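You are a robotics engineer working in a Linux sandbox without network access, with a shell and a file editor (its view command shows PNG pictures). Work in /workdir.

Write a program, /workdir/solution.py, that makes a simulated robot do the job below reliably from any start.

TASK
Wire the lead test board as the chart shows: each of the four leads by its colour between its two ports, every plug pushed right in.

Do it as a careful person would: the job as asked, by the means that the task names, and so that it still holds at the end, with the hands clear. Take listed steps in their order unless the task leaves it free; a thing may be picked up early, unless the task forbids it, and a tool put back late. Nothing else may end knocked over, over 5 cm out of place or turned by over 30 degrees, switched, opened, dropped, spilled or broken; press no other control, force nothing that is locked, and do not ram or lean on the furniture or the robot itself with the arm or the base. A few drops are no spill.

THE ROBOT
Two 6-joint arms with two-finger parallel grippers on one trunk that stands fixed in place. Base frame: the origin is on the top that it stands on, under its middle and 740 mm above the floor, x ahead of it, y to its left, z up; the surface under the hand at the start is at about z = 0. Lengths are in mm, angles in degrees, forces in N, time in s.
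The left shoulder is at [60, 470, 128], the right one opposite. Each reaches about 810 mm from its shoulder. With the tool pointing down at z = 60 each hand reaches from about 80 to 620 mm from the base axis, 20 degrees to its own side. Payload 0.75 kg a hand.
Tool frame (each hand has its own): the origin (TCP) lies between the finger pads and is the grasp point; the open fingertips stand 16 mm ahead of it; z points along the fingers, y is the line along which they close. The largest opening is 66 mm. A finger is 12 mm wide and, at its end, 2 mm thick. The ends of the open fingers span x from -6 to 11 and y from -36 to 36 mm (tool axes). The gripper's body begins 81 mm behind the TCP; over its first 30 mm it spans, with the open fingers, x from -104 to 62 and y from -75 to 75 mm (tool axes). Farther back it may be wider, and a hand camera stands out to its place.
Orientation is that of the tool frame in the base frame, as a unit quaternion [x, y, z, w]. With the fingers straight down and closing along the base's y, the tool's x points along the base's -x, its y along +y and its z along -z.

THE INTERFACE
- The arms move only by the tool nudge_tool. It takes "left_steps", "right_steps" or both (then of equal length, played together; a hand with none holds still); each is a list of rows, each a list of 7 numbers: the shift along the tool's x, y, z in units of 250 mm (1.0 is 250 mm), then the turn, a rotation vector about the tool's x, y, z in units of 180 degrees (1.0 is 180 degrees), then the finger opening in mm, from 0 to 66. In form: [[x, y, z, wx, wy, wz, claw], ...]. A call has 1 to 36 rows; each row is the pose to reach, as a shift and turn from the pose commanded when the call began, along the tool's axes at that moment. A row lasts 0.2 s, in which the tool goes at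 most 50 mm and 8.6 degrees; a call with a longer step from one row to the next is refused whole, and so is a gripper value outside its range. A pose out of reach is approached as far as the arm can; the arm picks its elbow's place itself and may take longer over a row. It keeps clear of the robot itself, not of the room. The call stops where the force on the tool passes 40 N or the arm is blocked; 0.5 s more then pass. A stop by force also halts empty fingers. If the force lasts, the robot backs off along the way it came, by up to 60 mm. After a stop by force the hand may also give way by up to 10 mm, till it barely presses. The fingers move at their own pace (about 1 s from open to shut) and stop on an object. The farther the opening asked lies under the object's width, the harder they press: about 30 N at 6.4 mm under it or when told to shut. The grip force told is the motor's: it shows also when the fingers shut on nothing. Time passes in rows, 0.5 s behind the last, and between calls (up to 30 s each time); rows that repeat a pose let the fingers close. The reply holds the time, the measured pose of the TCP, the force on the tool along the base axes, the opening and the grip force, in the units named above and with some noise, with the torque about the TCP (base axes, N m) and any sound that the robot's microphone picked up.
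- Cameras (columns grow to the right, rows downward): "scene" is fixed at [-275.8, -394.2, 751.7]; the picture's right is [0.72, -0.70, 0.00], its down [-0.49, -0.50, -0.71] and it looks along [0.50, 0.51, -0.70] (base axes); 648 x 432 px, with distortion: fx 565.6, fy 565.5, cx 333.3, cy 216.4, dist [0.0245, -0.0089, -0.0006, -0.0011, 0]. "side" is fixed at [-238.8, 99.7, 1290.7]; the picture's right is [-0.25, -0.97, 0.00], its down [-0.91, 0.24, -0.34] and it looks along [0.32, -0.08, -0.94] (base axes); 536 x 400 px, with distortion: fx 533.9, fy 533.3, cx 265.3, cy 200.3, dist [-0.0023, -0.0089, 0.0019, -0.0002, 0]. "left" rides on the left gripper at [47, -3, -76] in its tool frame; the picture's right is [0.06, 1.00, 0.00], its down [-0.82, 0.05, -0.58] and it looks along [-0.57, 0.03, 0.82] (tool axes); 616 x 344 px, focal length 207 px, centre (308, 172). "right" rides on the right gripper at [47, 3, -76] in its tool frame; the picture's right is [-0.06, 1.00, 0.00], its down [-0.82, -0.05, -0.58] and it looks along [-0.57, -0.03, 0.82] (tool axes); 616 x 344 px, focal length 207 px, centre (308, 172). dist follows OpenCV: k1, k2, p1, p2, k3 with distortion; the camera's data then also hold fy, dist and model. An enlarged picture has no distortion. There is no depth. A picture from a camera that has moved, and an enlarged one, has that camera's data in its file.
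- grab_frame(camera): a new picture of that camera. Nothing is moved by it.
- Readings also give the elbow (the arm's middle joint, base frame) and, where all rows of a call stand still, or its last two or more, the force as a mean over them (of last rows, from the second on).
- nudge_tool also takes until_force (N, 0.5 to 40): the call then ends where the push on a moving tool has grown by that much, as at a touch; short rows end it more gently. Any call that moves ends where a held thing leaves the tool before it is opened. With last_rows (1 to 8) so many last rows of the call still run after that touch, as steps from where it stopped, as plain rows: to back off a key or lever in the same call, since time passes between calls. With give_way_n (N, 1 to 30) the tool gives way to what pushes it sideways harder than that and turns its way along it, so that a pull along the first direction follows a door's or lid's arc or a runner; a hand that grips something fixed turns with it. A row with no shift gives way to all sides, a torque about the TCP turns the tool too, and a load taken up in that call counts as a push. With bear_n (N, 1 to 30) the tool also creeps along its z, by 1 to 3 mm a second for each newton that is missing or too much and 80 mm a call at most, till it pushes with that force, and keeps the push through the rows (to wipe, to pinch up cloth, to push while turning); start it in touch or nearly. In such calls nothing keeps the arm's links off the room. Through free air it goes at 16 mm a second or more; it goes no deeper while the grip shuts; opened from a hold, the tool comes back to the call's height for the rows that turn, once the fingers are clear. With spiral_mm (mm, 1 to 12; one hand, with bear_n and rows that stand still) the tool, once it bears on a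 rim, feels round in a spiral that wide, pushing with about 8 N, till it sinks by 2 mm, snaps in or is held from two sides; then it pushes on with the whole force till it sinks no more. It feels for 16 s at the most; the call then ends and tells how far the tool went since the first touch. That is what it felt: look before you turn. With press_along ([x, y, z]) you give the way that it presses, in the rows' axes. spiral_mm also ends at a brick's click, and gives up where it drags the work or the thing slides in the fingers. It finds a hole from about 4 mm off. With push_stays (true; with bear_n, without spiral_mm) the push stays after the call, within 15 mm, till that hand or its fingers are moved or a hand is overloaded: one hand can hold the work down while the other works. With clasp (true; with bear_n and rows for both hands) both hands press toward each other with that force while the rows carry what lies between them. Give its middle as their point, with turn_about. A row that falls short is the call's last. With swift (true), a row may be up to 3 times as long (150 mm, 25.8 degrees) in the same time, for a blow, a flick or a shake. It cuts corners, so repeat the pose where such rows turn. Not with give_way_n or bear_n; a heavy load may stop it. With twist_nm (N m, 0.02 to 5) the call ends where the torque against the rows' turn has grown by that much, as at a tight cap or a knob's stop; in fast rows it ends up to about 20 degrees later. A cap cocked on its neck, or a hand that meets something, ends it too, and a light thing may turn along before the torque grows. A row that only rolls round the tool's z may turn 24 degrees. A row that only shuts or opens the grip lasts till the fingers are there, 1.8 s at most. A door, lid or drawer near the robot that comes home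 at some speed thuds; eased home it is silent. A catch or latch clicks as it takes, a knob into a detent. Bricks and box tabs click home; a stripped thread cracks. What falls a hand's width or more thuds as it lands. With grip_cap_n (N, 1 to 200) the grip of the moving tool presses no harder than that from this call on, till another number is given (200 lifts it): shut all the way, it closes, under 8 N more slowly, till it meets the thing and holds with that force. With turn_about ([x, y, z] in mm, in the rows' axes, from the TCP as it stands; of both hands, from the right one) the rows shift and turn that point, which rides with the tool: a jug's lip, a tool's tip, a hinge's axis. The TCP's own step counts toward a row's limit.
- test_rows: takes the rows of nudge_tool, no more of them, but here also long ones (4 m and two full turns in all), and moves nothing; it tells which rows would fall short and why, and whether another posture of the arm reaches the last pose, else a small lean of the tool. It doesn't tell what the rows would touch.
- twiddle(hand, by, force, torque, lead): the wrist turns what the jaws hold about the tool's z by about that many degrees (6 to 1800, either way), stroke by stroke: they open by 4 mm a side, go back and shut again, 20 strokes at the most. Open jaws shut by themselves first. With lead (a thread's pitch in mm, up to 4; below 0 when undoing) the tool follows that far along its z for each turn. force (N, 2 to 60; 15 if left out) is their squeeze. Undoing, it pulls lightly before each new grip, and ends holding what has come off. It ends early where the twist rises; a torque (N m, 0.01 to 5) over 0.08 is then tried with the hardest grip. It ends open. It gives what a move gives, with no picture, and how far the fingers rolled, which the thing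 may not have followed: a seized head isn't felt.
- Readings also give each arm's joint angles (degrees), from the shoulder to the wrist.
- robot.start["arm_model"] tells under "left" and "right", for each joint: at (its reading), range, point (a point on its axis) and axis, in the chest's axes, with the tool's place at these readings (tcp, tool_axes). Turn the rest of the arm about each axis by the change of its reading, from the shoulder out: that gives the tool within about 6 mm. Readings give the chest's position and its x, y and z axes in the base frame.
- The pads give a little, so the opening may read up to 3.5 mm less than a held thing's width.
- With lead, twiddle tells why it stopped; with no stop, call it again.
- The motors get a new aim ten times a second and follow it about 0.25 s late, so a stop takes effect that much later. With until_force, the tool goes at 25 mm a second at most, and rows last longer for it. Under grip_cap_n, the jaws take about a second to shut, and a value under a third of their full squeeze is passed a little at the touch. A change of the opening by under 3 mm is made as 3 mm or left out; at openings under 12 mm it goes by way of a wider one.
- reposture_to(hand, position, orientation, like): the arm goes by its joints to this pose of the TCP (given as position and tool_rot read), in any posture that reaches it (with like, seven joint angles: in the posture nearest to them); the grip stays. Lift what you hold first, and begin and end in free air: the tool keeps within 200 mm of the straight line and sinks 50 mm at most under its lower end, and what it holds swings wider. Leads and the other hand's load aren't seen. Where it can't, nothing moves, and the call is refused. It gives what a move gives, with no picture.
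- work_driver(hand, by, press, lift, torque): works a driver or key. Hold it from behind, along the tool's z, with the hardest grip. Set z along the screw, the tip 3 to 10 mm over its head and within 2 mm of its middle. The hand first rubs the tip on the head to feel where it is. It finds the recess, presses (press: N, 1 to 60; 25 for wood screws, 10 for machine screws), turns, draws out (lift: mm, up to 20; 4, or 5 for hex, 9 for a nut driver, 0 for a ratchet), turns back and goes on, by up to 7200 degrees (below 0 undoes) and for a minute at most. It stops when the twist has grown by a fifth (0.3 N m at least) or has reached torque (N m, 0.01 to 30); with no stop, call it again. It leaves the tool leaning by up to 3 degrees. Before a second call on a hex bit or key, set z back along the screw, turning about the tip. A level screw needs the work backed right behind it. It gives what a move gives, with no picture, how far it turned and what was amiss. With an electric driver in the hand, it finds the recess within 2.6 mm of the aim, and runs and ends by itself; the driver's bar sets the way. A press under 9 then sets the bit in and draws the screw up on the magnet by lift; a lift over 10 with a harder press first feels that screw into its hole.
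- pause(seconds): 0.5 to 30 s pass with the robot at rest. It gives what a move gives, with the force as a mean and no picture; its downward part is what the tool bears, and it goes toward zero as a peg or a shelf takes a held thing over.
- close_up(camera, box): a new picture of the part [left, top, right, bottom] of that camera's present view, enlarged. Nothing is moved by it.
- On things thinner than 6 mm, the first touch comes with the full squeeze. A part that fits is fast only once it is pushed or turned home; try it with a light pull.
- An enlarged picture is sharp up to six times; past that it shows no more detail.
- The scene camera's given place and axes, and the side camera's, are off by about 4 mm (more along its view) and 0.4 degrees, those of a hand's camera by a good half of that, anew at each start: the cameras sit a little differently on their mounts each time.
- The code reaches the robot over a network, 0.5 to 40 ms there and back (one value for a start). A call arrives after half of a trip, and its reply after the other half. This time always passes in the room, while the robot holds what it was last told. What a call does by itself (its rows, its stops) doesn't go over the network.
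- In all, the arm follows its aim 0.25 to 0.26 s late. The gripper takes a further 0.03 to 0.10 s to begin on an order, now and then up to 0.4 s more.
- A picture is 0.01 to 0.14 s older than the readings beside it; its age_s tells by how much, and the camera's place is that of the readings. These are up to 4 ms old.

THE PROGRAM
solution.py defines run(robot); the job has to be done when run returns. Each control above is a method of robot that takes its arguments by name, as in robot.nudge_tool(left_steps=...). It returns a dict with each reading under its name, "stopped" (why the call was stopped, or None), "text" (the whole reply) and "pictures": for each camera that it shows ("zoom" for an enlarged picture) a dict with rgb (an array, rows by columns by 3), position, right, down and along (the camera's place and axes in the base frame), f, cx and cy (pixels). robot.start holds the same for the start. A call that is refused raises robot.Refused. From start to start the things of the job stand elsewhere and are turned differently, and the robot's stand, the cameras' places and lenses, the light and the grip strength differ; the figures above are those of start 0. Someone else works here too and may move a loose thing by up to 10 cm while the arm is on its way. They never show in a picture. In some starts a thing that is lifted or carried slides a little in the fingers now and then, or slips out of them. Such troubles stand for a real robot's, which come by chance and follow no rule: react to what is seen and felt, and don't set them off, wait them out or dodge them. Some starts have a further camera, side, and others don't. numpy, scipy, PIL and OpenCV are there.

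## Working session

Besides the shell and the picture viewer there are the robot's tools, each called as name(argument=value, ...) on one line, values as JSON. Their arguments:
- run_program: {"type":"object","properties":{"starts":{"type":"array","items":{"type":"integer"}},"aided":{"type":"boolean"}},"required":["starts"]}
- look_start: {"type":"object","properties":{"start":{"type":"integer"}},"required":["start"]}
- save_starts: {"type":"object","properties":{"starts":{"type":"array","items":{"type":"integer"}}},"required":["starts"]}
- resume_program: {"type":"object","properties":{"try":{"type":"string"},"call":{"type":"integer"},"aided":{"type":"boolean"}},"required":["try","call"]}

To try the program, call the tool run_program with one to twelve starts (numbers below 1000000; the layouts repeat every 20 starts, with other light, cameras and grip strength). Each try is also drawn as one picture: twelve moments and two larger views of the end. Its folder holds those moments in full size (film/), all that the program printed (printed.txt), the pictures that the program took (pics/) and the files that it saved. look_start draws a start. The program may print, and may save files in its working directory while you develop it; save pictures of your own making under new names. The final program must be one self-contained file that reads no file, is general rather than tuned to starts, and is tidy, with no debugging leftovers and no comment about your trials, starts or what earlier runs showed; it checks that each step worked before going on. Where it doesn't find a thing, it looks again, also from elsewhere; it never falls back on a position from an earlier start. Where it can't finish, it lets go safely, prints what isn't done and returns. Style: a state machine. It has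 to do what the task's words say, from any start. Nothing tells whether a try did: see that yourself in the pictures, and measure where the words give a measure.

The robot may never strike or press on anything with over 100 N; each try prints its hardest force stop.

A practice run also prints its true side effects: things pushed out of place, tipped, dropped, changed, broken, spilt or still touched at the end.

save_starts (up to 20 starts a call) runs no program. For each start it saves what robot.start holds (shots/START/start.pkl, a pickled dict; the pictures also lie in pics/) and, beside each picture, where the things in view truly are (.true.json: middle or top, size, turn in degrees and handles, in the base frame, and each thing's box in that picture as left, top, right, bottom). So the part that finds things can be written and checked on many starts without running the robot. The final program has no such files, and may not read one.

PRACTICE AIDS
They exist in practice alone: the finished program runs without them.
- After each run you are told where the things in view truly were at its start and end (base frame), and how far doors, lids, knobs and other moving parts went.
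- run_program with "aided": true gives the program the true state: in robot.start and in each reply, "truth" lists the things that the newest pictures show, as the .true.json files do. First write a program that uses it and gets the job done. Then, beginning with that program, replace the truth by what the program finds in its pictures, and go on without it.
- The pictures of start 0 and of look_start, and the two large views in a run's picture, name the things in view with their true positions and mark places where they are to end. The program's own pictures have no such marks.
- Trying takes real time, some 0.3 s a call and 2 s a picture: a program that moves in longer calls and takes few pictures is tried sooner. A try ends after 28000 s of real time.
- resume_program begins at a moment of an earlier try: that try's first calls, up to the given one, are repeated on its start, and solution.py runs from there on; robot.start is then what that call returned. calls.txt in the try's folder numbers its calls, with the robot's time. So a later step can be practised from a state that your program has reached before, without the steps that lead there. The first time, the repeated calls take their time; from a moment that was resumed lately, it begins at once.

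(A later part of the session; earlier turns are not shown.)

```bash
cd /workdir/dev; cat p_task.py
```

```text
# ---------------------------------------------------------------- the job

State = Enum("State", "FIND_BOARD CALIBRATE READ_CHART SURVEY CHOOSE APPROACH GRASP SET_DOWN CARRY "
                      "HOLD_BOARD AIM PUSH PUSH_HOME RELEASE CHECK_SEAT INSPECT FINISH DONE")
BOARD_HELD = (State.AIM, State.PUSH, State.PUSH_HOME, State.RELEASE)

# Poses (x, y, z, yaw, tilt) of the left hand on the board; the right hand's are their mirror images.
PARKED = (-70, 320, 150, 0, 20)
CALIBRATION_VIEWS = ((-70, 150, 150, 0, 20), (-50, 110, 90, -15, 20), (-40, 100, 80, -55, 25), (-20, 170, 70, 10, 20))
SURVEY_VIEWS = ((-105, 45, 165, 0, 3), (-15, 90, 140, -10, 0), (-105, 190, 165, 0, 3), (-15, 240, 140, 0, 0),
                (-190, 120, 165, -20, -5), (-50, 20, 120, -60, 5), (-105, 320, 165, 0, 3), (-190, 250, 165, 0, -5))
CHART_VIEWS = ((-30, 130, 330, -20, 58), (-60, 190, 290, -25, 66), (-20, 90, 330, -12, 52))

FIRM_HOLD, WEAK_HOLD = 21.0, 11.0            # N as read, with the joints' friction in it
ENTRY_FORCES, SEATING_FORCES, SHOULDER_FORCES = (6, 9, 12), (15, 17.5, 20, 22), (5, 10, 15, 19, 23, 27)
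SETTLING_FORCE = 14
SEATED_DEPTH, SNAPPED_DEPTH = -0.9, -1.8    # mm from the seat as pictures measure it: in general, and just after a snap
MOST_TRIES = {"search": 3, "approach": 16, "stroke": 45, "push home": 5, "hold": 3}
MOST_INSPECTIONS, MOST_ROUNDS = 5, 2


def view_pose(arm, view):
    x, y, z, yaw, tilt = view
    return hand_pose(x, arm.sign * y, z, arm.sign * yaw, tilt)


class Job:
    """The state machine: each state is the method of its name, and gives the next state."""

    def __init__(self, robot):
        self.robot = robot
        self.fixed_cameras = [camera for camera in ("scene", "side") if camera in robot.start["pictures"]]
        self.rig = self.layout = self.scene_board = None
        self.chart = {}                     # port: colour
        self.tries, self.given_up = Counter(), set()
        self.inspections = self.rounds = 0
        self.port = self.plug = self.plan = self.arm = None
        self.held = self.grasped = None     # the plug in the camera's frame: as last seen, and as it was taken
        self.holder = None                  # the arm that holds the board down
        self.last_place = None              # where the plug that is looked for last was
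        self.standing = None                # the plug's pose from its seat, if it isn't right in

    def run(self, state=State.FIND_BOARD):
        while state is not State.DONE:
            try:
                if self.holder and state not in BOARD_HELD:
                    self.park(self.holder)
                state = getattr(self, state.name.lower())()
            except (self.robot.Refused, np.linalg.LinAlgError) as error:
                print(f"{state.name} failed: {error}")
                state = State.DONE if state is State.FINISH else State.FINISH

    # -- helpers

    @property
    def shape(self):
        return SHAPES[self.port.kind]

    def open_ports(self):
        return [port for port in PORTS if port not in self.layout.seated | self.given_up]

    def kinds(self, colour):
        return [port.kind for port in PORTS if self.chart[port] == colour and port not in self.layout.seated]

    def plugs_for(self, port, least=0.0):
        """The best sightings of plugs that would do for this port, as many as there are such plugs."""
        colour = self.chart[port]
        plugs = [plug for plug in self.layout.lying if plug[:2] == (colour, port.kind) and plug.merit > least]
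        return sorted(plugs, key=lambda plug: -plug.merit)[:self.kinds(colour).count(port.kind)]

    def count(self, what):
        self.tries[what, self.port] += 1
        return self.tries[what, self.port]

    def may_try(self, what):
        """Counts a try at the present port, and gives the port up after too many."""
        if self.count(what) > MOST_TRIES[what]:
            self.given_up.add(self.port)
        return self.port not in self.given_up

    def plan_grasp(self, plug, port):
        return self.layout.choose_grasp(plug, port, self.tries["miss", port], 7 + 6 * self.tries["set down", port])

    def before_port(self, gap, aside=(0, 0)):
        """The plug with its tip this far before the port's mouth."""
        return frame((-gap - self.shape.tip, *aside)) @ seat(self.port)

    def tip(self):
        """The held plug's tip from the port's mouth: inward, to the left, upward."""
        return apply(inv(seat(self.port)) @ self.arm.where(self.held), [self.shape.tip, 0, 0])

    def holding(self):
        return self.held is not None and self.arm.width > 6

    def park(self, arm):
        """Takes a hand off the board's housings, and aside."""
        if arm is self.holder:
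            self.holder = None
            arm.move([lifted(arm.where(arm.hand), 30)], arm.hand, pace=10)
            self.rig.loosen(1.5, 0.3)
            arm.move([frame((-70, 0, 10)) @ arm.where(arm.hand), view_pose(arm, PARKED)], arm.hand, 30, FULL_OPENING)
        if distance(arm.where(arm.hand), view_pose(arm, PARKED)) > 30:
            arm.travel(view_pose(arm, PARKED), arm.hand, FULL_OPENING)

    def open_and_rise(self):
        arm, self.held = self.arm, None
        arm.grip(max(arm.width, self.shape.width) + 11)
        hand = arm.where(arm.hand)
        self.last_place = hand[:2, 3]
        arm.move([frame((-3, 0, 0)) @ hand @ frame((0, 0, -25)), frame((-15, 0, 50)) @ hand], arm.hand, pace=10)

    def back_out(self):
        """Draws the plug away from the port, to be set down and taken afresh."""
        self.arm.move([self.before_port(12), self.before_port(40)], self.held, pace=6)
        return State.SET_DOWN

    def lose_plug(self):
        self.open_and_rise()
        return State.CHOOSE

    # -- looking

    def fixed_picture(self, camera="scene"):
        return Picture(self.robot.grab_frame(camera=camera)["pictures"][camera])

    def without_plugs(self, arm, picture):
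        """A copy of a hand's picture in which the seated plugs and the held one are hidden."""
        picture = copy.copy(picture)
        picture.hidden = picture.hidden.copy()
        for port in self.layout.seated:
            hide_plug(picture, SHAPES[port.kind], inv(arm.camera()) @ seat(port))
        if arm is self.arm and self.held is not None:
            hide_plug(picture, self.shape, self.held)
        return picture

    def sight(self, arm, *close_ups):
        """Takes a picture and places the arm by the board in it. If the board has gone, the scene camera tells where."""
        pictures = [arm.picture(), *close_ups]
        if arm.see_board([self.without_plugs(arm, picture) for picture in pictures]) is False:
            board, fit = find_board(self.fixed_picture())
            step = step_of(inv(self.scene_board) @ board)
            if fit.support > 0.4 and np.linalg.norm(step * [1, 1, 0, 0, 0, 300]) > 8:
                self.rig.loosen(6, 1, step)
                self.scene_board = board
            if not arm.see_board([self.without_plugs(arm, picture) for picture in pictures]):
                return None
        self.map_leads(arm, pictures[0])
        return pictures[0]

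    def map_leads(self, arm, picture, colours=()):
        """Enters the cords that a picture shows in the map, and the plugs of these colours in the layout."""
        view, layout = View(self.without_plugs(arm, picture), arm.camera()), self.layout
        pixels, shown = plan_view(view)
        for colour in COLOURS:
            level = picture.sample(tint(picture, colour), pixels) * shown
            layout.cords[colour][shown] = level[shown] > (0.65 if colour == "yellow" else 0.35)
            if colour in colours and self.kinds(colour):
                for plug in layout.lying:
                    cell = cells_of(middle(plug))
                    if plug.colour == colour and middle(plug)[2] < 16 and shown[cell] and level[cell] < 0.25:
                        layout.forget(plug)
                for place in plug_places(level > LEAD_LEVELS[colour]):
                    layout.add(best_plug([view], colour, guesses_at(place, self.kinds(colour)), FLAT_DOUBT))

    def see_held(self, picture):
        """Measures the plug in the fingers, also if it has slid there."""
        fit, slid = (fit_plug([View(picture, np.eye(4))], self.plug.colour, self.shape, self.grasped,
                              body_spread(self.shape, self.grasped, *doubt))
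                     for doubt in (((1.5, 0.6, 0.6), (2, 1.5, 1.5)), ((5, 0.8, 3), (6, 12, 2))))
        if slid.merit > fit.merit + 0.05 or (fit.surprise > 4 and slid.merit > fit.merit):
            fit, self.grasped = slid, slid.pose
        if fit.support > 0.6:
            self.held = fit.pose
        return fit.support > 0.6

    def gauge(self):
        """Measures the held plug and the board from where the hand stands."""
        picture = self.arm.picture(apply(self.held, [-12, 0, 0]), 3.5)
        return self.see_held(picture) and self.sight(self.arm, picture) is not None

    def see_ports(self, arm, ports, rank=0):
        """Looks at a device; gives for each of these ports its plug's pose from the seat, or None if it has none."""
        device = ports[0].device
        views = [hand_pose(x, device.y + arm.sign * y, 95, -arm.sign * yaw, 15)
                 for x, y, yaw in ((-15, 0, 0), (-25, 45, 25), (-30, 90, 45))]
        views.sort(key=lambda view: self.layout.strain(arm, view, FULL_OPENING))
        arm.travel(views[rank], arm.hand, FULL_OPENING)
        picture = arm.picture(apply(inv(arm.camera()), (FACE_X - 15, device.y, PORT_Z)), 3.0)
        self.sight(arm, picture)
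        found = {}
        for port in ports:
            best = None
            for out, shift, turn in ((0, 0.4, 2), (-3, 0.7, 5), (-7, 0.7, 8)):
                pose = frame((out, 0, 0)) @ seat(port)
                fit = fit_plug([View(picture, arm.camera())], self.chart[port], SHAPES[port.kind], pose,
                               adjoint(pose) @ spread((2, shift, 0.7 * shift), (turn / 2, turn, turn)))
                best = fit if best is None or fit.merit > best.merit + 0.08 else best
                if best.merit > 0.8:
                    break
            found[port] = inv(seat(port)) @ best.pose if best.support > 0.55 else None
        return found

    # -- states: getting to know the place

    def find_board(self):
        for camera in 2 * self.fixed_cameras:
            board, fit = find_board(self.fixed_picture(camera))
            if fit.support > 0.4:
                self.rig, self.scene_board = Rig(self.robot, board), board
                self.layout = Layout(self.rig.arms)
                return State.CALIBRATE
        print("The test board wasn't found.")
        return State.FINISH

    def calibrate(self):
        for arm in self.rig.arms:
            fingers, sightings = arm.see_fingers(), 0
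            for view in CALIBRATION_VIEWS:
                arm.move([lifted(view_pose(arm, view), 0 if sightings else 150 - view[2])], arm.hand)
                sightings += self.sight(arm) is not None
                fingers = fingers or arm.see_fingers()
            self.park(arm)
            if not fingers or sightings < 2:
                print(f"The {arm.side} hand's camera doesn't make out its fingers and the board.")
                return State.FINISH
        return State.READ_CHART

    def chart_views(self):
        """The chart as the fixed cameras see it, and then as the hands do from above, past their fingertips."""
        for camera in self.fixed_cameras:
            whole = Picture(self.robot.start["pictures"][camera])
            pixels = whole.project(apply(inv(whole.pose) @ self.scene_board, chart_points([[90], [310]], [-290, 320])))
            box = np.clip([pixels.min((0, 1)), pixels.max((0, 1))], 0, [whole.width, whole.height])
            if np.diff(box, axis=0).min() > 40:
                picture = Picture(self.robot.close_up(camera=camera, box=box.ravel().tolist())["pictures"]["zoom"])
                yield View(picture, inv(self.scene_board) @ picture.pose)
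        for view, arm in itertools.product(CHART_VIEWS, self.rig.arms):
            if self.layout.strain(arm, view_pose(arm, view), FULL_OPENING) < IMPOSSIBLE:
                self.park(self.rig.other(arm))
                arm.travel(view_pose(arm, view), arm.hand)
                yield View(arm.picture(apply(inv(arm.camera()), chart_points(200, 15)), 1.7), arm.camera())

    def read_chart(self):
        for view in self.chart_views():
            colours = read_chart(*view)
            if colours:
                self.chart = dict(zip(PORTS, colours))
                return State.SURVEY
        print("The chart couldn't be read.")
        return State.FINISH

    def survey(self):
        """Looks down on the board from one place after another: at first for all plugs, later for the missing one."""
        ports = [self.port] if self.port else PORTS
        stands = [(arm, view_pose(arm, view)) for view in SURVEY_VIEWS for arm in self.rig.arms]
        if self.last_place is not None:
            stands.sort(key=lambda stand: np.linalg.norm(apply(stand[1], [-20, 0, 140])[:2] - self.last_place))
        for looks, (arm, pose) in enumerate(stands):
            if self.layout.strain(arm, pose, FULL_OPENING) < IMPOSSIBLE:
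                self.park(self.rig.other(arm))
                arm.travel(pose, arm.hand, FULL_OPENING)
                self.sight(arm)
                self.map_leads(arm, arm.picture(np.array([0, -0.3, 1]), 1.7), {self.chart[port] for port in ports})
                least = 0.65 if looks < 2 else 0.45
                if all(len(self.plugs_for(port, least)) > 0 for port in ports) or (looks >= 3 and not self.port):
                    break
        return State.CHOOSE

    def lead_order(self, port):
        """A lead that is begun comes first, then those that stay on their side and lie near the devices."""
        if self.port and self.chart[port] == self.chart[self.port]:
            return -np.inf
        places = [(other, middle(plug)) for other in self.open_ports() if self.chart[other] == self.chart[port]
                  for plug in self.plugs_for(other)]
        crossings = sum(place[1] * other.y < 0 for other, place in places)
        return 20 * crossings - max([place[0] for _, place in places], default=BOARD_HALF[0])

    def choose(self):
        """Of a lead's plugs, those that need another grip are moved first, in an order that keeps cords off plugs."""
        if not self.open_ports():
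            return State.INSPECT
        colour = self.chart[min(self.open_ports(), key=self.lead_order)]
        ports = [port for port in self.open_ports() if self.chart[port] == colour]
        options = [(port, plug, self.plan_grasp(plug, port)) for port in ports for plug in self.plugs_for(port)]
        options = [option for option in options if option[2]]
        for port in ports:
            if not any(option[0] is port for option in options):
                self.port = port
                for plug in self.layout.lying:
                    if plug.colour == colour and not any(option[1] is plug for option in options):
                        self.last_place = middle(plug)[:2]
                        self.layout.forget(plug)
                return State.SURVEY if self.may_try("search") else State.CHOOSE

        def order(option):
            port, plug, plan = option
            return plan.direct, -middle(plug)[0] if plan.direct else middle(plug)[0], -abs(port.y)

        self.port, self.plug, self.plan = min(options, key=order)
        self.arm, self.last_place = self.plan.arm, middle(self.plug)[:2]
        return State.APPROACH if self.may_try("approach") else State.CHOOSE

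    # -- states: taking a plug

    def close_view(self, point):
        picture = self.arm.picture(apply(inv(self.arm.camera()), point), 2.9)
        return View(self.without_plugs(self.arm, picture), self.arm.camera())

    def approach(self):
        """Measures the plug from two places above it; if it lies otherwise than thought, the choice is made anew."""
        arm, plug, hand, layout = self.arm, self.plug, self.plan.hand, self.layout
        self.park(self.rig.other(arm))
        aside = [lifted(hand @ frame((0, 32 * side, 0)), 62) for side in (1, -1)]
        arm.travel(min(aside, key=lambda pose: layout.strain(arm, pose, 50)), arm.hand, 50)
        wide, views = self.sight(arm), [self.close_view(middle(plug))]
        place, seen = place_near(views[0], plug), None
        layout.forget(plug)
        if place:
            arm.move([lifted(hand, 32)], arm.hand, 14, self.plan.width + 24)
            views.append(self.close_view((*place[:2], middle(plug)[2])))
            seen = measure_plug(views, plug, place_near(views[1], plug) or place, self.kinds(plug.colour))
        if not seen or seen.merit < 0.58:
            layout.mistaken += [plug._replace(merit=min(plug.merit, 0.6))] if seen else []
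            for picture in (views[-1].picture, None if seen else wide):
                if picture:
                    self.map_leads(arm, picture, [plug.colour])
            return State.CHOOSE
        self.map_leads(arm, views[-1].picture)
        layout.forget(seen)
        layout.lying.append(seen)
        plan = self.plan_grasp(seen, self.port) if seen.kind == plug.kind else None
        if plan and plan.arm is arm:
            change = step_of(inv(plan.hand) @ hand)
            if np.linalg.norm(change[:3]) < 16 and np.linalg.norm(change[3:]) < math.radians(30):
                self.plug, self.plan = seen, plan
                return State.GRASP
        return State.CHOOSE

    def grasp(self):
        arm, shape, plan = self.arm, self.shape, self.plan
        opening = plan.width + GRASP_ROOMS[self.tries["miss", self.port] % 3]
        if arm.move([plan.hand @ frame((0, 0, -20))], arm.hand, 8, opening):
            down = arm.lower(plan.hand)
            in_hand = squared(shape, inv(arm.where(arm.hand)) @ self.plug.pose)
            arm.grip(0)
            if shape.height - 3 < arm.width < girth(shape, 30) + 1:
                self.held = self.grasped = arm.hand @ in_hand
                self.layout.forget(self.plug)
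                if np.linalg.norm(self.tip()[1:]) < 4 and self.tip()[0] > -2:
                    return State.HOLD_BOARD
                arm.move([lifted(arm.where(self.held), 40)], self.held, pace=10)
                self.layout.cords[self.plug.colour][:] = False
                if plan.direct and down and -2.5 < arm.width - shape.width < 0.3:
                    return State.CARRY
                self.count("miss" if plan.direct else "detour")
                return State.SET_DOWN
        self.count("miss")
        self.open_and_rise()
        return State.CHOOSE

    def set_down(self):
        """Lays the plug where a hand can take it afresh."""
        arm, shape = self.arm, self.shape
        if self.holding():
            self.gauge()
            plug = self.plug._replace(pose=arm.where(self.held))
            usual = inv(grasp_pose(shape, 20))
            places = (self.layout.choose_set_down(arm, plug, in_hand, self.port) for in_hand in (inv(arm.hand) @ self.held, usual))
            place = next(places)
            if place is None:
                self.held, place = arm.hand @ usual, next(places)
            if place is None:
                place = lying_pose(shape, min(middle(plug)[0], 0), middle(plug)[1], heading(plug.pose))
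            arm.travel(lifted(place, 22), self.held)
        if self.holding():
            self.sight(arm)
            arm.move([lifted(place, 0.7)], self.held, pace=4)
        if not self.holding():
            return self.lose_plug()
        self.open_and_rise()
        self.layout.lying.append(self.plug._replace(pose=place, merit=0.7))
        self.count("set down")
        return State.CHOOSE

    # -- states: plugging in

    def carry(self):
        arm = self.arm
        if self.holding() and arm.travel(self.before_port(45), self.held) and self.sight(arm):
            if arm.move([self.before_port(20)], self.held, pace=10) and self.holding():
                return State.HOLD_BOARD
        return State.SET_DOWN

    def hold_board(self):
        """The free hand presses its closed fingertips on a housing, so that the board doesn't slide."""
        arm, onward = self.rig.other(self.arm), State.PUSH_HOME if self.held is None else State.AIM
        tip = arm.hand @ frame(FINGERTIP)
        working = [seat(self.port) @ frame((-back, 0, 0)) @ grasp_pose(self.shape, 20) for back in (0, 40)]
        balls = [hand_balls(hand, 30) for hand in working + [self.arm.where(self.arm.hand)]]
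        spot = self.layout.choose_hold(arm, self.port, [np.concatenate(part) for part in zip(*balls)])
        if spot is None:
            return onward
        arm.travel(frame((-70, 0, 35)) @ spot, tip, FULL_OPENING)
        self.sight(arm)
        self.holder = arm
        if arm.move([lifted(spot, 30), lifted(spot, 8)], tip, 10, opening=0):
            for depth in range(0, 9, 2):
                if not arm.press(lifted(spot, -depth), tip, np.array([0, 0, -11.0])) or arm.force[2] > FIRM_HOLD:
                    break
        self.rig.loosen(1, 0.2)
        return State.HOLD_BOARD if self.hold_again() else onward

    def hold_again(self):
        """Whether the holder hardly presses, as after a stop, and may have another try."""
        return self.holder is not None and self.holder.force[2] < WEAK_HOLD and self.count("hold") <= MOST_TRIES["hold"]

    def push_with(self, force):
        """Pushes the held plug along the port's axis with this force."""
        depth = min(self.tip()[0] + 1, self.shape.tip + 1)
        return self.arm.press(self.before_port(-depth), self.held, np.array([force, 0, 0.0]))

    def push_till_snap(self, forces, most_depth):
        """Pushes harder step by step, till the plug snaps in or the hand goes on so far that it must be sliding."""
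        for force in forces:
            if self.rig.snapped or self.tip()[0] > self.shape.tip + most_depth or not self.push_with(force):
                break
        if self.rig.snapped:
            self.push_with(SETTLING_FORCE)
        self.ease_off()

    def ease_off(self):
        self.arm.press(self.arm.where(self.held), self.held, np.zeros(3))

    def aim(self):
        """Touches the port lightly, stroke after stroke, till the tip gives way under a gentle push."""
        arm, aside = self.arm, np.zeros(2)
        for stroke in range(15):
            if not self.holding():
                return self.lose_plug()
            if self.hold_again():
                return State.HOLD_BOARD
            if not self.may_try("stroke"):
                break
            if stroke % 3 == 0:
                arm.move([self.before_port(7)], self.held, pace=5)
                if not self.gauge() or self.layout.strain_at_port(arm, self.port, inv(arm.hand) @ self.held) > IMPOSSIBLE:
                    break
            self.rig.snapped = False
            arm.move([self.before_port(12, aside)], self.held, pace=4)
            arm.press(self.before_port(-0.5, aside), self.held, np.array([3.0, 0, 0]))
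            inward, *miss = self.tip()
            if np.hypot(*miss) < 1.6 or inward > 3:
                depths = [self.push_with(force) and self.tip()[0] for force in ENTRY_FORCES]
                if depths[-1] - depths[0] > 1.1 or depths[-1] > 4 or self.rig.snapped:
                    return State.PUSH
                self.ease_off()
            aside = np.clip(aside - 0.4 * np.array(miss), -2, 2)
        return self.back_out()

    def push(self):
        """Pushes the plug home. One that sticks is aimed anew; one that slides in the fingers is let go."""
        self.push_till_snap(SEATING_FORCES, 3.5)
        if self.rig.snapped or not self.holding():
            return State.RELEASE
        reckoned = self.tip()[0]
        if self.gauge() and self.tip()[0] > max(self.shape.tip - 4.5, 2.5):
            if self.tip()[0] > self.shape.tip - 1 or self.tip()[0] < reckoned - 2 or self.tries["jam", self.port]:
                return State.RELEASE
        return State.AIM if self.count("jam") % 3 else self.back_out()

    def push_home(self):
        """Takes a plug that stands out by its sleeve, and pushes on the back of its body."""
        arm, shape = self.arm, self.shape
        hand = lifted(grasp_pose(shape, 20, shift=-shape.body / 2 - 5), -1.5)
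        goal = seat(self.port) @ self.standing @ hand
        self.rig.snapped = False
        if arm.travel(goal @ frame((0, 0, -28)), arm.hand, 24) and self.sight(arm) and arm.lower(goal):
            self.held = arm.hand @ inv(arm.where(arm.hand)) @ seat(self.port) @ self.standing
            arm.grip(0)
            if 3 < arm.width < 8:
                self.push_till_snap(SHOULDER_FORCES, 4.5)
        return State.RELEASE

    def release(self):
        self.open_and_rise()
        return State.CHECK_SEAT

    def check_seat(self):
        port, seated = self.port, self.layout.seated
        seated.add(port)
        for rank in (0, 1):
            self.standing = self.see_ports(self.arm, [port], rank)[port]
            if self.standing is not None and self.standing[0, 3] > (SNAPPED_DEPTH if self.rig.snapped else SEATED_DEPTH):
                return State.CHOOSE
        seated.remove(port)
        self.last_place = np.array([FACE_X - 40, port.y])
        if self.standing is None or not self.may_try("push home"):
            return State.CHOOSE
        off = step_of(self.standing)
        if off[0] > -5 and np.linalg.norm(off[4:]) < math.radians(7) and self.tries["push home", port] % 3:
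            return State.HOLD_BOARD
        self.layout.lying.append(Plug(self.chart[port], port.kind, seat(port) @ self.standing, 0.7))
        return State.CHOOSE

    # -- states: the end

    def inspect(self):
        """Looks at every plug once more, as a cord may have pulled at it since; then takes up what was given up."""
        self.inspections, self.rig.snapped = self.inspections + 1, False
        for device in DEVICES if self.inspections <= MOST_INSPECTIONS else ():
            ports = [port for port in self.layout.seated if port.device is device]
            if ports:
                self.arm = self.rig.arms[device.y < 0]
                self.park(self.rig.other(self.arm))
                for port, pose in self.see_ports(self.arm, ports).items():
                    if pose is None or pose[0, 3] <= SEATED_DEPTH:
                        self.port = port
                        return State.CHECK_SEAT
        self.rounds += 1
        if self.given_up and self.rounds < MOST_ROUNDS:
            self.tries, self.given_up, self.layout.mistaken = Counter(), set(), []
            return State.CHOOSE
        return State.FINISH

    def finish(self):
        if self.holding():
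            self.set_down()
        for arm in self.rig.arms if self.rig else ():
            self.park(arm)
        left = [port.name for port in PORTS if not self.layout or port not in self.layout.seated]
        print("Not done: " + ", ".join(left) if left else "All eight plugs are in as the chart shows.")
        return State.DONE


def run(robot):
    Job(robot).run()
```

```bash
cd /workdir/dev; cat p_plan.py p_see.py
```

```text
# ---------------------------------------------------------------- choosing poses for the hands

Grasp = namedtuple("Grasp", "arm hand width direct")    # direct: the plug can go on to its port in this grip
FINGER_BALLS = np.array([[FINGER_NEAR, 1, 15, 1], [FINGER_FAR, 1, 15, 1], [10, 8, -5, 3], [-8, 4, -5, 2],
                         [15, 18, -31, 4], [-15, 9, -30, 3], [24, 22, -55, 5], [-17, 20, -55, 5]])
BODY_BALLS = np.array([[8, 71, -85, 4.5], [-8, 71, -85, 4.5], [0, 63, -93, 13], [0, 40, -93, 13], [0, 15, -93, 13],
                       [-88, 12, -122, 17], [-60, 12, -122, 17], [-30, 12, -122, 17], [50, 10, -88, 18],
                       [0, 0, -135, 42], [0, 0, -180, 42], [45, 0, -130, 25]])
CHART_BLOCK = ((190, -300, 0), (400, 320, 270))
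MAST_RADIUS = 50.0
GRASP_SHIFTS, GRASP_ROOMS = (0, -5, 3), (12, 8, 18)     # along the body, and to spare between the fingers
IMPOSSIBLE = 100


def hand_balls(hand, opening):
    """The middles and radii of balls that fill out the hand at this pose."""
    half = np.vstack([FINGER_BALLS + [0, opening / 2, 0, 0], BODY_BALLS])
    balls = np.vstack([half, half * [1, -1, 1, 1]])
    return apply(hand, balls[:, :3]), balls[:, 3]


def gap_to_boxes(points, radii, boxes):
    low, high = np.array(boxes, float).transpose(1, 0, 2)[:, :, None]
    return (np.linalg.norm(np.maximum(np.maximum(low - points, points - high), 0), axis=-1) - radii).min()


def gap_to_plug(points, radii, plug):
    shape = SHAPES[plug.kind]
    box = (-shape.body, -shape.width / 2, -shape.height / 2), (shape.tip, shape.width / 2, shape.height / 2)
    return gap_to_boxes(apply(inv(plug.pose), points), radii, [box])


def gap_between(first, second):
    return (np.linalg.norm(first[0][:, None] - second[0], axis=-1) - first[1][:, None] - second[1]).min()


def gap_to_line(point, start, end):
    share = np.clip((point - start) @ (end - start) / max((end - start) @ (end - start), 1), 0, 1)
    return np.linalg.norm(start + share * (end - start) - point)


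def lift_needed(hand, opening):
    """How far the hand must rise from this pose to keep clear of the ground."""
    points, radii = hand_balls(hand, opening)
    return max(0.0, (ground(points, 3) + 0.8 + radii - points[:, 2]).max())


def grasp_pose(shape, tilt, roll=0, shift=0, reverse=False):
    """The hand in a plug's frame, with the fingertips nearly down to its underside; angles in degrees."""
    rotation = hand_rotation(0, math.radians(tilt))
    centre = rolled(frame((-shape.body / 2, 0, 0), rot(2, np.pi * reverse)), roll)
    return centre @ frame([shift - 6, 0, 1 - shape.height / 2] - rotation @ FINGERTIP, rotation)


def squared(shape, pose):
    """Where a plug, given in the hand's frame, comes to lie once the fingers have closed on it."""
    along = unit(pose[:3, 0] * [1, 0, 1])
    across = np.array([0, -np.sign(along[0]), 0])
    up = np.cross(along, across)
    twist = math.degrees(math.atan2(up @ pose[:3, 1], across @ pose[:3, 1]))
    centre = apply(pose, [-shape.body / 2, 0, 0]) * [1, 0, 1]
    square = frame(centre + along * shape.body / 2, np.column_stack([along, across, up]))
    return square if shape.round else rolled(square, (twist + 90 * round(twist / 90)) / 2)


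class Layout:
    """What is known of the things on the board, and the choices of pose that follow from it."""

    def __init__(self, arms):
        self.arms = arms
        self.seated = set()                     # ports
        self.lying, self.mistaken = [], []      # plugs, and sightings that a close look didn't bear out
        self.cords = {colour: np.zeros(PLAN[0].shape, bool) for colour in COLOURS}

    def forget(self, plug):
        self.lying = [other for other in self.lying if other.colour != plug.colour or apart(other, plug) > 12]

    def add(self, plug):
        """Takes in a sighting, unless a much better one or a mistaken one is known from that place."""
        known, mistaken = ([other.merit for other in plugs if other.colour == plug.colour and apart(other, plug) < 12]
                           for plugs in (self.lying, self.mistaken))
        if plug.merit > max([0.35, *(merit - 0.15 for merit in known), *(merit + 0.1 for merit in mistaken)]):
            self.forget(plug)
            self.lying.append(plug)

    def cover(self, pose, xs, ys, colours):
        """The share of a grid of places round a plug on which a cord or a plug of these colours was seen."""
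        cells = cells_of(apply(pose, [[x, y, 0] for x in xs for y in ys]))
        return np.any([self.cords[colour][cells] for colour in colours], axis=0).mean()

    def strain(self, arm, hand, opening, without=None):
        """How awkward this pose of a hand is: 0 if easy, IMPOSSIBLE or more if out of reach or in the way of a thing."""
        points, radii = hand_balls(hand, opening)
        plugs = [((28, port.y - 9, PORT_Z - 7), (FACE_X, port.y + 9, PORT_Z + 7)) for port in self.seated - {without}]
        mast = np.linalg.norm(apply(arm.board_in_base(), points)[:, :2], axis=1) - radii - MAST_RADIUS
        room = min(gap_to_boxes(points, radii, [*HOUSINGS, DOCK_REST, CHART_BLOCK, *plugs]), mast.min())
        margin = arm.margin(arm.joints_for(hand, arm.hand))
        return min(max(0, 20 - margin), 40) ** 2 / 40 + 0.8 * max(0, 7 - room) + IMPOSSIBLE * (margin < 1 or room < 2)

    def strain_at_port(self, arm, port, in_hand):
        return self.strain(arm, seat(port) @ inv(in_hand), SHAPES[port.kind].width)

    def choose_grasp(self, plug, port, misses=0, detour=7):
        """The easiest grasp of a lying plug. `detour` is the cost of having to set it down again."""
        shape, base, best, least = SHAPES[plug.kind], upright(plug.pose), None, IMPOSSIBLE
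        near = [other for other in self.lying if 12 < apart(other, plug) < 60 and other.merit > 0.6]
        for arm, reverse, shift, tilt, roll in itertools.product(
                self.arms, (False, True), GRASP_SHIFTS, (20, 14, 26, 6, 36, -4), (0, 7, -7, 14, -14, 23, -23)):
            twist = 0 if shape.round else roll_of(plug.pose) - (-roll if reverse else roll)
            askew, width = abs((twist + 45) % 90 - 45), girth(shape, twist)
            cost = 10 * reverse + 0.4 * abs(shift - GRASP_SHIFTS[misses % 3]) + 0.15 * abs(tilt - 20)
            cost += 0.15 * abs(roll) + 0.45 * askew
            if cost >= least:
                continue
            hand, opening = base @ grasp_pose(shape, tilt, roll, shift, reverse), width + GRASP_ROOMS[misses % 3]
            lift = lift_needed(hand, opening)
            hand = hand @ frame((0, 0, lift / hand[2, 2]))
            cost += 0.3 * lift ** 2 + max(self.strain(arm, lifted(hand, height), opening) for height in (0, 60))
            sides = [side * (width / 2 + gap) for side in (1, -1) for gap in (3, 5, 7)]
            cost += 20 * self.cover(upright(hand @ frame(FINGERTIP)), np.arange(-11, 2, 2), sides, COLOURS)
            cost += sum(2 * max(0, 3 - gap_to_plug(*hand_balls(hand, opening), other)) for other in near)
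            onward = IMPOSSIBLE
            if not reverse and abs(twist) < 7.5 and lift < 3.5:
                onward = self.strain_at_port(arm, port, squared(shape, inv(hand) @ plug.pose)) + 0.4 * askew
            if cost + min(onward, detour) < least:
                best, least = Grasp(arm, hand, width, onward < detour), cost + min(onward, detour)
        return best

    def choose_set_down(self, arm, plug, in_hand, port):
        """A free place for the held plug from which a hand can take it on to its port."""
        shape, usual = SHAPES[plug.kind], grasp_pose(SHAPES[plug.kind], 20)
        taker = min(self.arms, key=lambda taker: self.strain_at_port(taker, port, inv(usual)))
        others = [colour for colour in COLOURS if colour != plug.colour]
        here, behind = middle(plug)[:2], apply(plug.pose, [-100, 0, 0])[:2]
        plugs = [middle(other)[:2] for other in self.lying if other.merit > 0.6]
        best, least = None, IMPOSSIBLE
        for roll, x, y, yaw in itertools.product(
                (0, 20, -20, 45, -45), range(-120, 1, 20), range(-125, 126, 25), np.radians(range(-90, 91, 15))):
            turn = wrap(yaw - heading(plug.pose))
            cost = 0.5 * abs(roll) + 2 * abs(turn) + 0.01 * np.linalg.norm(here - (x, y))
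            if cost >= least:
                continue
            pose = lying_pose(shape, x, y, yaw, roll)
            rear = apply(pose, [-70, 0, 0])[:2]
            for other in plugs:
                cord = min(gap_to_line(other, rear, pose[:2, 3]), gap_to_line(other, rear, behind))
                cost += max(0, 60 - np.linalg.norm(other - (x, y))) + 0.2 * max(0, 30 - cord)
            if cost < least:
                cost += 60 * self.cover(pose, np.arange(-shape.body - 16, shape.tip + 6, 2), range(-22, 23, 2), others)
            if cost < least:
                lift = lift_needed(pose @ inv(in_hand), arm.width + 10)
                pose = lifted(pose, lift)
                cost += 0.1 * lift ** 2 + self.strain(arm, pose @ inv(in_hand), arm.width + 14)
            if cost < least:
                sprung = [lying_pose(shape, x, y, yaw - share * np.clip(turn, -1, 1)) for share in (0, 0.4)]
                cost += min(max(self.strain(taker, place @ usual, shape.width + 14) for place in sprung), 40)
            if cost < least:
                best, least = pose, cost
        return best

    def choose_hold(self, arm, port, working):
        """A place on top of a housing for the closed fingertips, near the port but clear of the working hand."""
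        best, least = None, IMPOSSIBLE
        for device, share, yaw, tilt in itertools.product(DEVICES, (-1, -0.5, 0, 0.5, 1), (0, 20, 40, 55), (20, 30, 40)):
            y, pad = device.y + share * (device.width / 2 - 22), 2 * (device.name == "PHONE DOCK")
            tip = hand_pose(FACE_X + 23, y, device.top + 1.5 + pad, -arm.sign * yaw, tilt)
            hand, aside = tip @ frame(-FINGERTIP), arm.sign * (y - port.y)
            cost = 0.04 * aside + 0.02 * abs(yaw - 40) + 0.05 * tilt
            if aside > 165 and cost < least:
                cost += max(self.strain(arm, lifted(hand, height), 0) for height in (10, 35))
                gap = min(gap_between(hand_balls(frame(way) @ hand, 0), working) for way in ((0, 0, 0), (-70, 0, 35)))
                cost += 0.2 * max(0, 50 - gap) + IMPOSSIBLE * (gap < 20)
                if cost < least:
                    best, least = tip, cost
        return best


# ---------------------------------------------------------------- finding plugs

Plug = namedtuple("Plug", "colour kind pose merit")
View = namedtuple("View", "picture camera")                # the camera's pose is on the board
LEAD_LEVELS = {"red": 0.45, "yellow": 0.9, "blue": 0.35, "green": 0.35}     # the least tint of a plug; wood has less
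PLAN = np.mgrid[-280:75, -450:450].astype(np.float32)      # x and y of a map of the ground, 1 mm a cell
FLAT_DOUBT, LOOSE_DOUBT = ((3, 3, 1), (5, 2, 14), 1), ((3, 3, 2), (14, 10, 12), 6)      # shifts, turns, along the sight


def hide_plug(picture, shape, pose):
    """Keeps a plug, given in the camera's frame, out of further fits."""
    for ends, width, height in (((-shape.body - SLEEVE_LENGTH, 0), shape.width, shape.height + 0.5),
                                ((0, shape.tip), shape.tip_width + 0.6, 5.0)):
        corners = apply(pose, [[x, y * width / 2, z * height / 2] for x in ends for y in (-1, 1) for z in (-1, 1)])
        if corners[:, 2].min() > 15:
            cv2.fillConvexPoly(picture.hidden, cv2.convexHull(picture.project(corners).astype(np.int32)), 255)


def plan_view(view, height=BOARD_TOP + 6):
    """The pixel of each map cell, and whether the picture shows that cell well: near, and not at a slant."""
    picture, camera = view
    seen = apply(inv(camera), np.stack([*PLAN, np.full_like(PLAN[0], height)], -1))
    pixels, far = picture.project(seen), np.linalg.norm(seen, axis=-1)
    steep = camera[2, 3] - BOARD_TOP > 0.45 * far
    return pixels, steep & (seen[..., 2] > 20) & (far < 1.3 * picture.focal[0]) & picture.shows(pixels)


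def cells_of(points):
    cells = np.rint(np.atleast_2d(points)[:, :2] - PLAN[:, 0, 0]).astype(int)
    return tuple(np.clip(cells, 0, np.array(PLAN[0].shape) - 1).T)


def thick_patches(mask, radius):
    """The cells of each patch of the mask that a disc of this radius fits round."""
    core = cv2.distanceTransform(mask.astype(np.uint8), cv2.DIST_L2, 5) > radius
    _, labels, stats, _ = cv2.connectedComponentsWithStats(core.astype(np.uint8))
    return [np.argwhere(labels[y:y + h, x:x + w] == label) + (y, x)
            for label, (x, y, w, h, _) in enumerate(stats) if label]


def plug_places(mask):
    """Places (x, y, heading) where a map of one lead's colour has something thicker than a cord."""
    places = []
    for cells in thick_patches(mask, 3.8):
        if 30 < len(cells) < 1500:
            along = np.linalg.eigh(np.cov(cells.T))[1][:, 1]
            places.append((*(cells.mean(0) + PLAN[:, 0, 0]), math.atan2(along[1], along[0])))
    return places


def ground(points, margin=0):
    """The height of the board or the table under each point."""
    return BOARD_TOP * (np.abs(np.asarray(points)[..., :2]) < np.add(BOARD_HALF, margin)).all(-1)


def lying_pose(shape, x, y, yaw, roll=0):
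    """A plug that lies on the ground, with the middle of its body at x, y."""
    height = ground((x, y)) + girth(shape, 90 - roll) / 2
    return rolled(frame((x, y, height), rot(2, yaw)), roll) @ frame((shape.body / 2, 0, 0))


def middle(plug):
    return apply(plug.pose, [-SHAPES[plug.kind].body / 2, 0, 0])


def apart(first, second):
    return np.linalg.norm(middle(first) - middle(second))


def body_spread(shape, pose, shift, turn):
    """A spread about the middle of the plug's body, along its axes, as steps in the frame that `pose` is given in."""
    return adjoint(pose @ frame((-shape.body / 2, 0, 0))) @ spread(shift, turn)


def place_near(view, plug):
    """The place of the patch of its colour that is nearest to where a plug is thought to lie; None if none is near."""
    pixels, shown = plan_view(view, middle(plug)[2])
    level = view.picture.sample(tint(view.picture, plug.colour), pixels) * shown
    places = {math.dist(place[:2], middle(plug)[:2]): place for place in plug_places(level > LEAD_LEVELS[plug.colour])}
    return places[min(places)] if places and min(places) < 25 else None


def fit_plug(views, colour, shape, pose, basis):
    pictures, cameras = zip(*views)
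    return Fit(pictures, plug_outline(shape), pose, basis, [tint(picture, colour) for picture in pictures], cameras)


def try_plug(views, colour, kind, pose, doubt):
    """Fits one kind of plug near this pose. The merit also asks for a coloured body and sleeve, and a bare tip."""
    shape, (picture, camera) = SHAPES[kind], views[-1]
    for narrowing in (1, 0.35):
        sight = np.r_[doubt[2] * unit(camera[:3, 3] - pose[:3, 3]), 0, 0, 0]
        fit = fit_plug(views, colour, shape, pose, narrowing * np.c_[body_spread(shape, pose, *doubt[:2]), sight])
        pose = fit.pose
    pixels = picture.project(apply(inv(camera) @ pose, [[x, 0, 0] for x in (-shape.body - 8, -shape.body / 2, 6)]))[None]
    sleeve, body, tip = picture.sample(tint(picture, colour), pixels)[0] / LEAD_LEVELS[colour]
    merit = fit.merit + 0.1 * np.clip(sleeve - tip, -1, 1) - 0.3 * (body < 0.8) - 0.3 * np.sum(~picture.shows(pixels))
    plug = Plug(colour, kind, rolled(upright(pose), 0 if shape.round else roll_of(pose)), merit)
    flat = lying_pose(shape, *middle(plug)[:2], heading(pose))
    off = step_of(inv(flat) @ plug.pose)
    if off[2] < 2.5 and np.linalg.norm(off[3:]) < math.radians(7):
        return plug._replace(pose=flat, merit=plug.merit - 0.03 * max(0, -off[2] - 3))
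    return plug


def best_plug(views, colour, guesses, doubt):
    """The best fit from these guesses, each a kind and a pose."""
    return max((try_plug(views, colour, *guess, doubt) for guess in guesses), key=lambda plug: plug.merit)


def guesses_at(place, kinds, turns=(0, 180), rolls=(0,)):
    return [(kind, lying_pose(SHAPES[kind], *place[:2], place[2] + math.radians(turn), roll))
            for kind in sorted(set(kinds)) for turn in turns for roll in ((0,) if SHAPES[kind].round else rolls)]


def measure_plug(views, plug, place, kinds):
    """Measures a plug from several sides; the worse it fits, the more kinds and ways of lying are tried."""
    rounds = ([(plug.kind, plug.pose)], guesses_at(place, kinds), guesses_at(place, kinds, rolls=(-50, 50, 90)),
              guesses_at(place, kinds, turns=(45, 90, 135, 225, 270, 315), rolls=(0, 90)))
    best = best_plug(views, plug.colour, rounds[0], FLAT_DOUBT)
    if best.merit < 0.8:
        best = best_plug(views, plug.colour, rounds[0] + rounds[1], FLAT_DOUBT)
    for guesses, enough in zip(rounds, (0.85, 0.82, 0.78, 0.68)):
        if best.merit < enough:
            other = best_plug(views, plug.colour, guesses, LOOSE_DOUBT)
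            best = other if other.merit > best.merit + 0.02 else best
    return best


# ---------------------------------------------------------------- the chart

CHART_FOOT, CHART_LEAN = 200.0, math.radians(27)           # about where its face stands behind the board
SYMBOL_PLACES = np.array([103 * device + 46 * port - 177.5 for device in range(4) for port in range(2)])


def chart_points(up, left):
    up, left = np.broadcast_arrays(up, left)
    return np.stack([CHART_FOOT + up * math.sin(CHART_LEAN), left, up * math.cos(CHART_LEAN)], -1)


def read_chart(picture, camera):
    """The colours of the row of plug symbols, one for each port from left to right; None if it isn't made out."""
    pixels = picture.project(apply(inv(camera), chart_points(*np.mgrid[360:40:-1, 400:-400:-1])))
    marks = []
    for colour in COLOURS:
        level = cv2.blur(picture.sample(tint(picture, colour), pixels), (7, 17))
        marks.append(cv2.dilate(level - np.maximum(np.roll(level, 14, 1), np.roll(level, -14, 1)), np.ones((7, 7))))
    strength, best, row = np.max(marks, 0), 0.25, None
    for scale, slope in itertools.product(np.arange(0.8, 1.25, 0.025), np.arange(-0.175, 0.18, 0.025)):
        offsets = np.rint(np.outer(scale * SYMBOL_PLACES, (slope, 1))).astype(int)
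        weakest = np.min([np.roll(strength, -offset, (0, 1)) for offset in offsets], 0)
        if weakest.max() > best:
            spots = (np.unravel_index(weakest.argmax(), weakest.shape) + offsets) % weakest.shape
            best, row = weakest.max(), [COLOURS[index] for index in np.argmax(marks, 0)[tuple(spots.T)]]
    return row if row and sorted(row) == sorted(2 * COLOURS) else None
```

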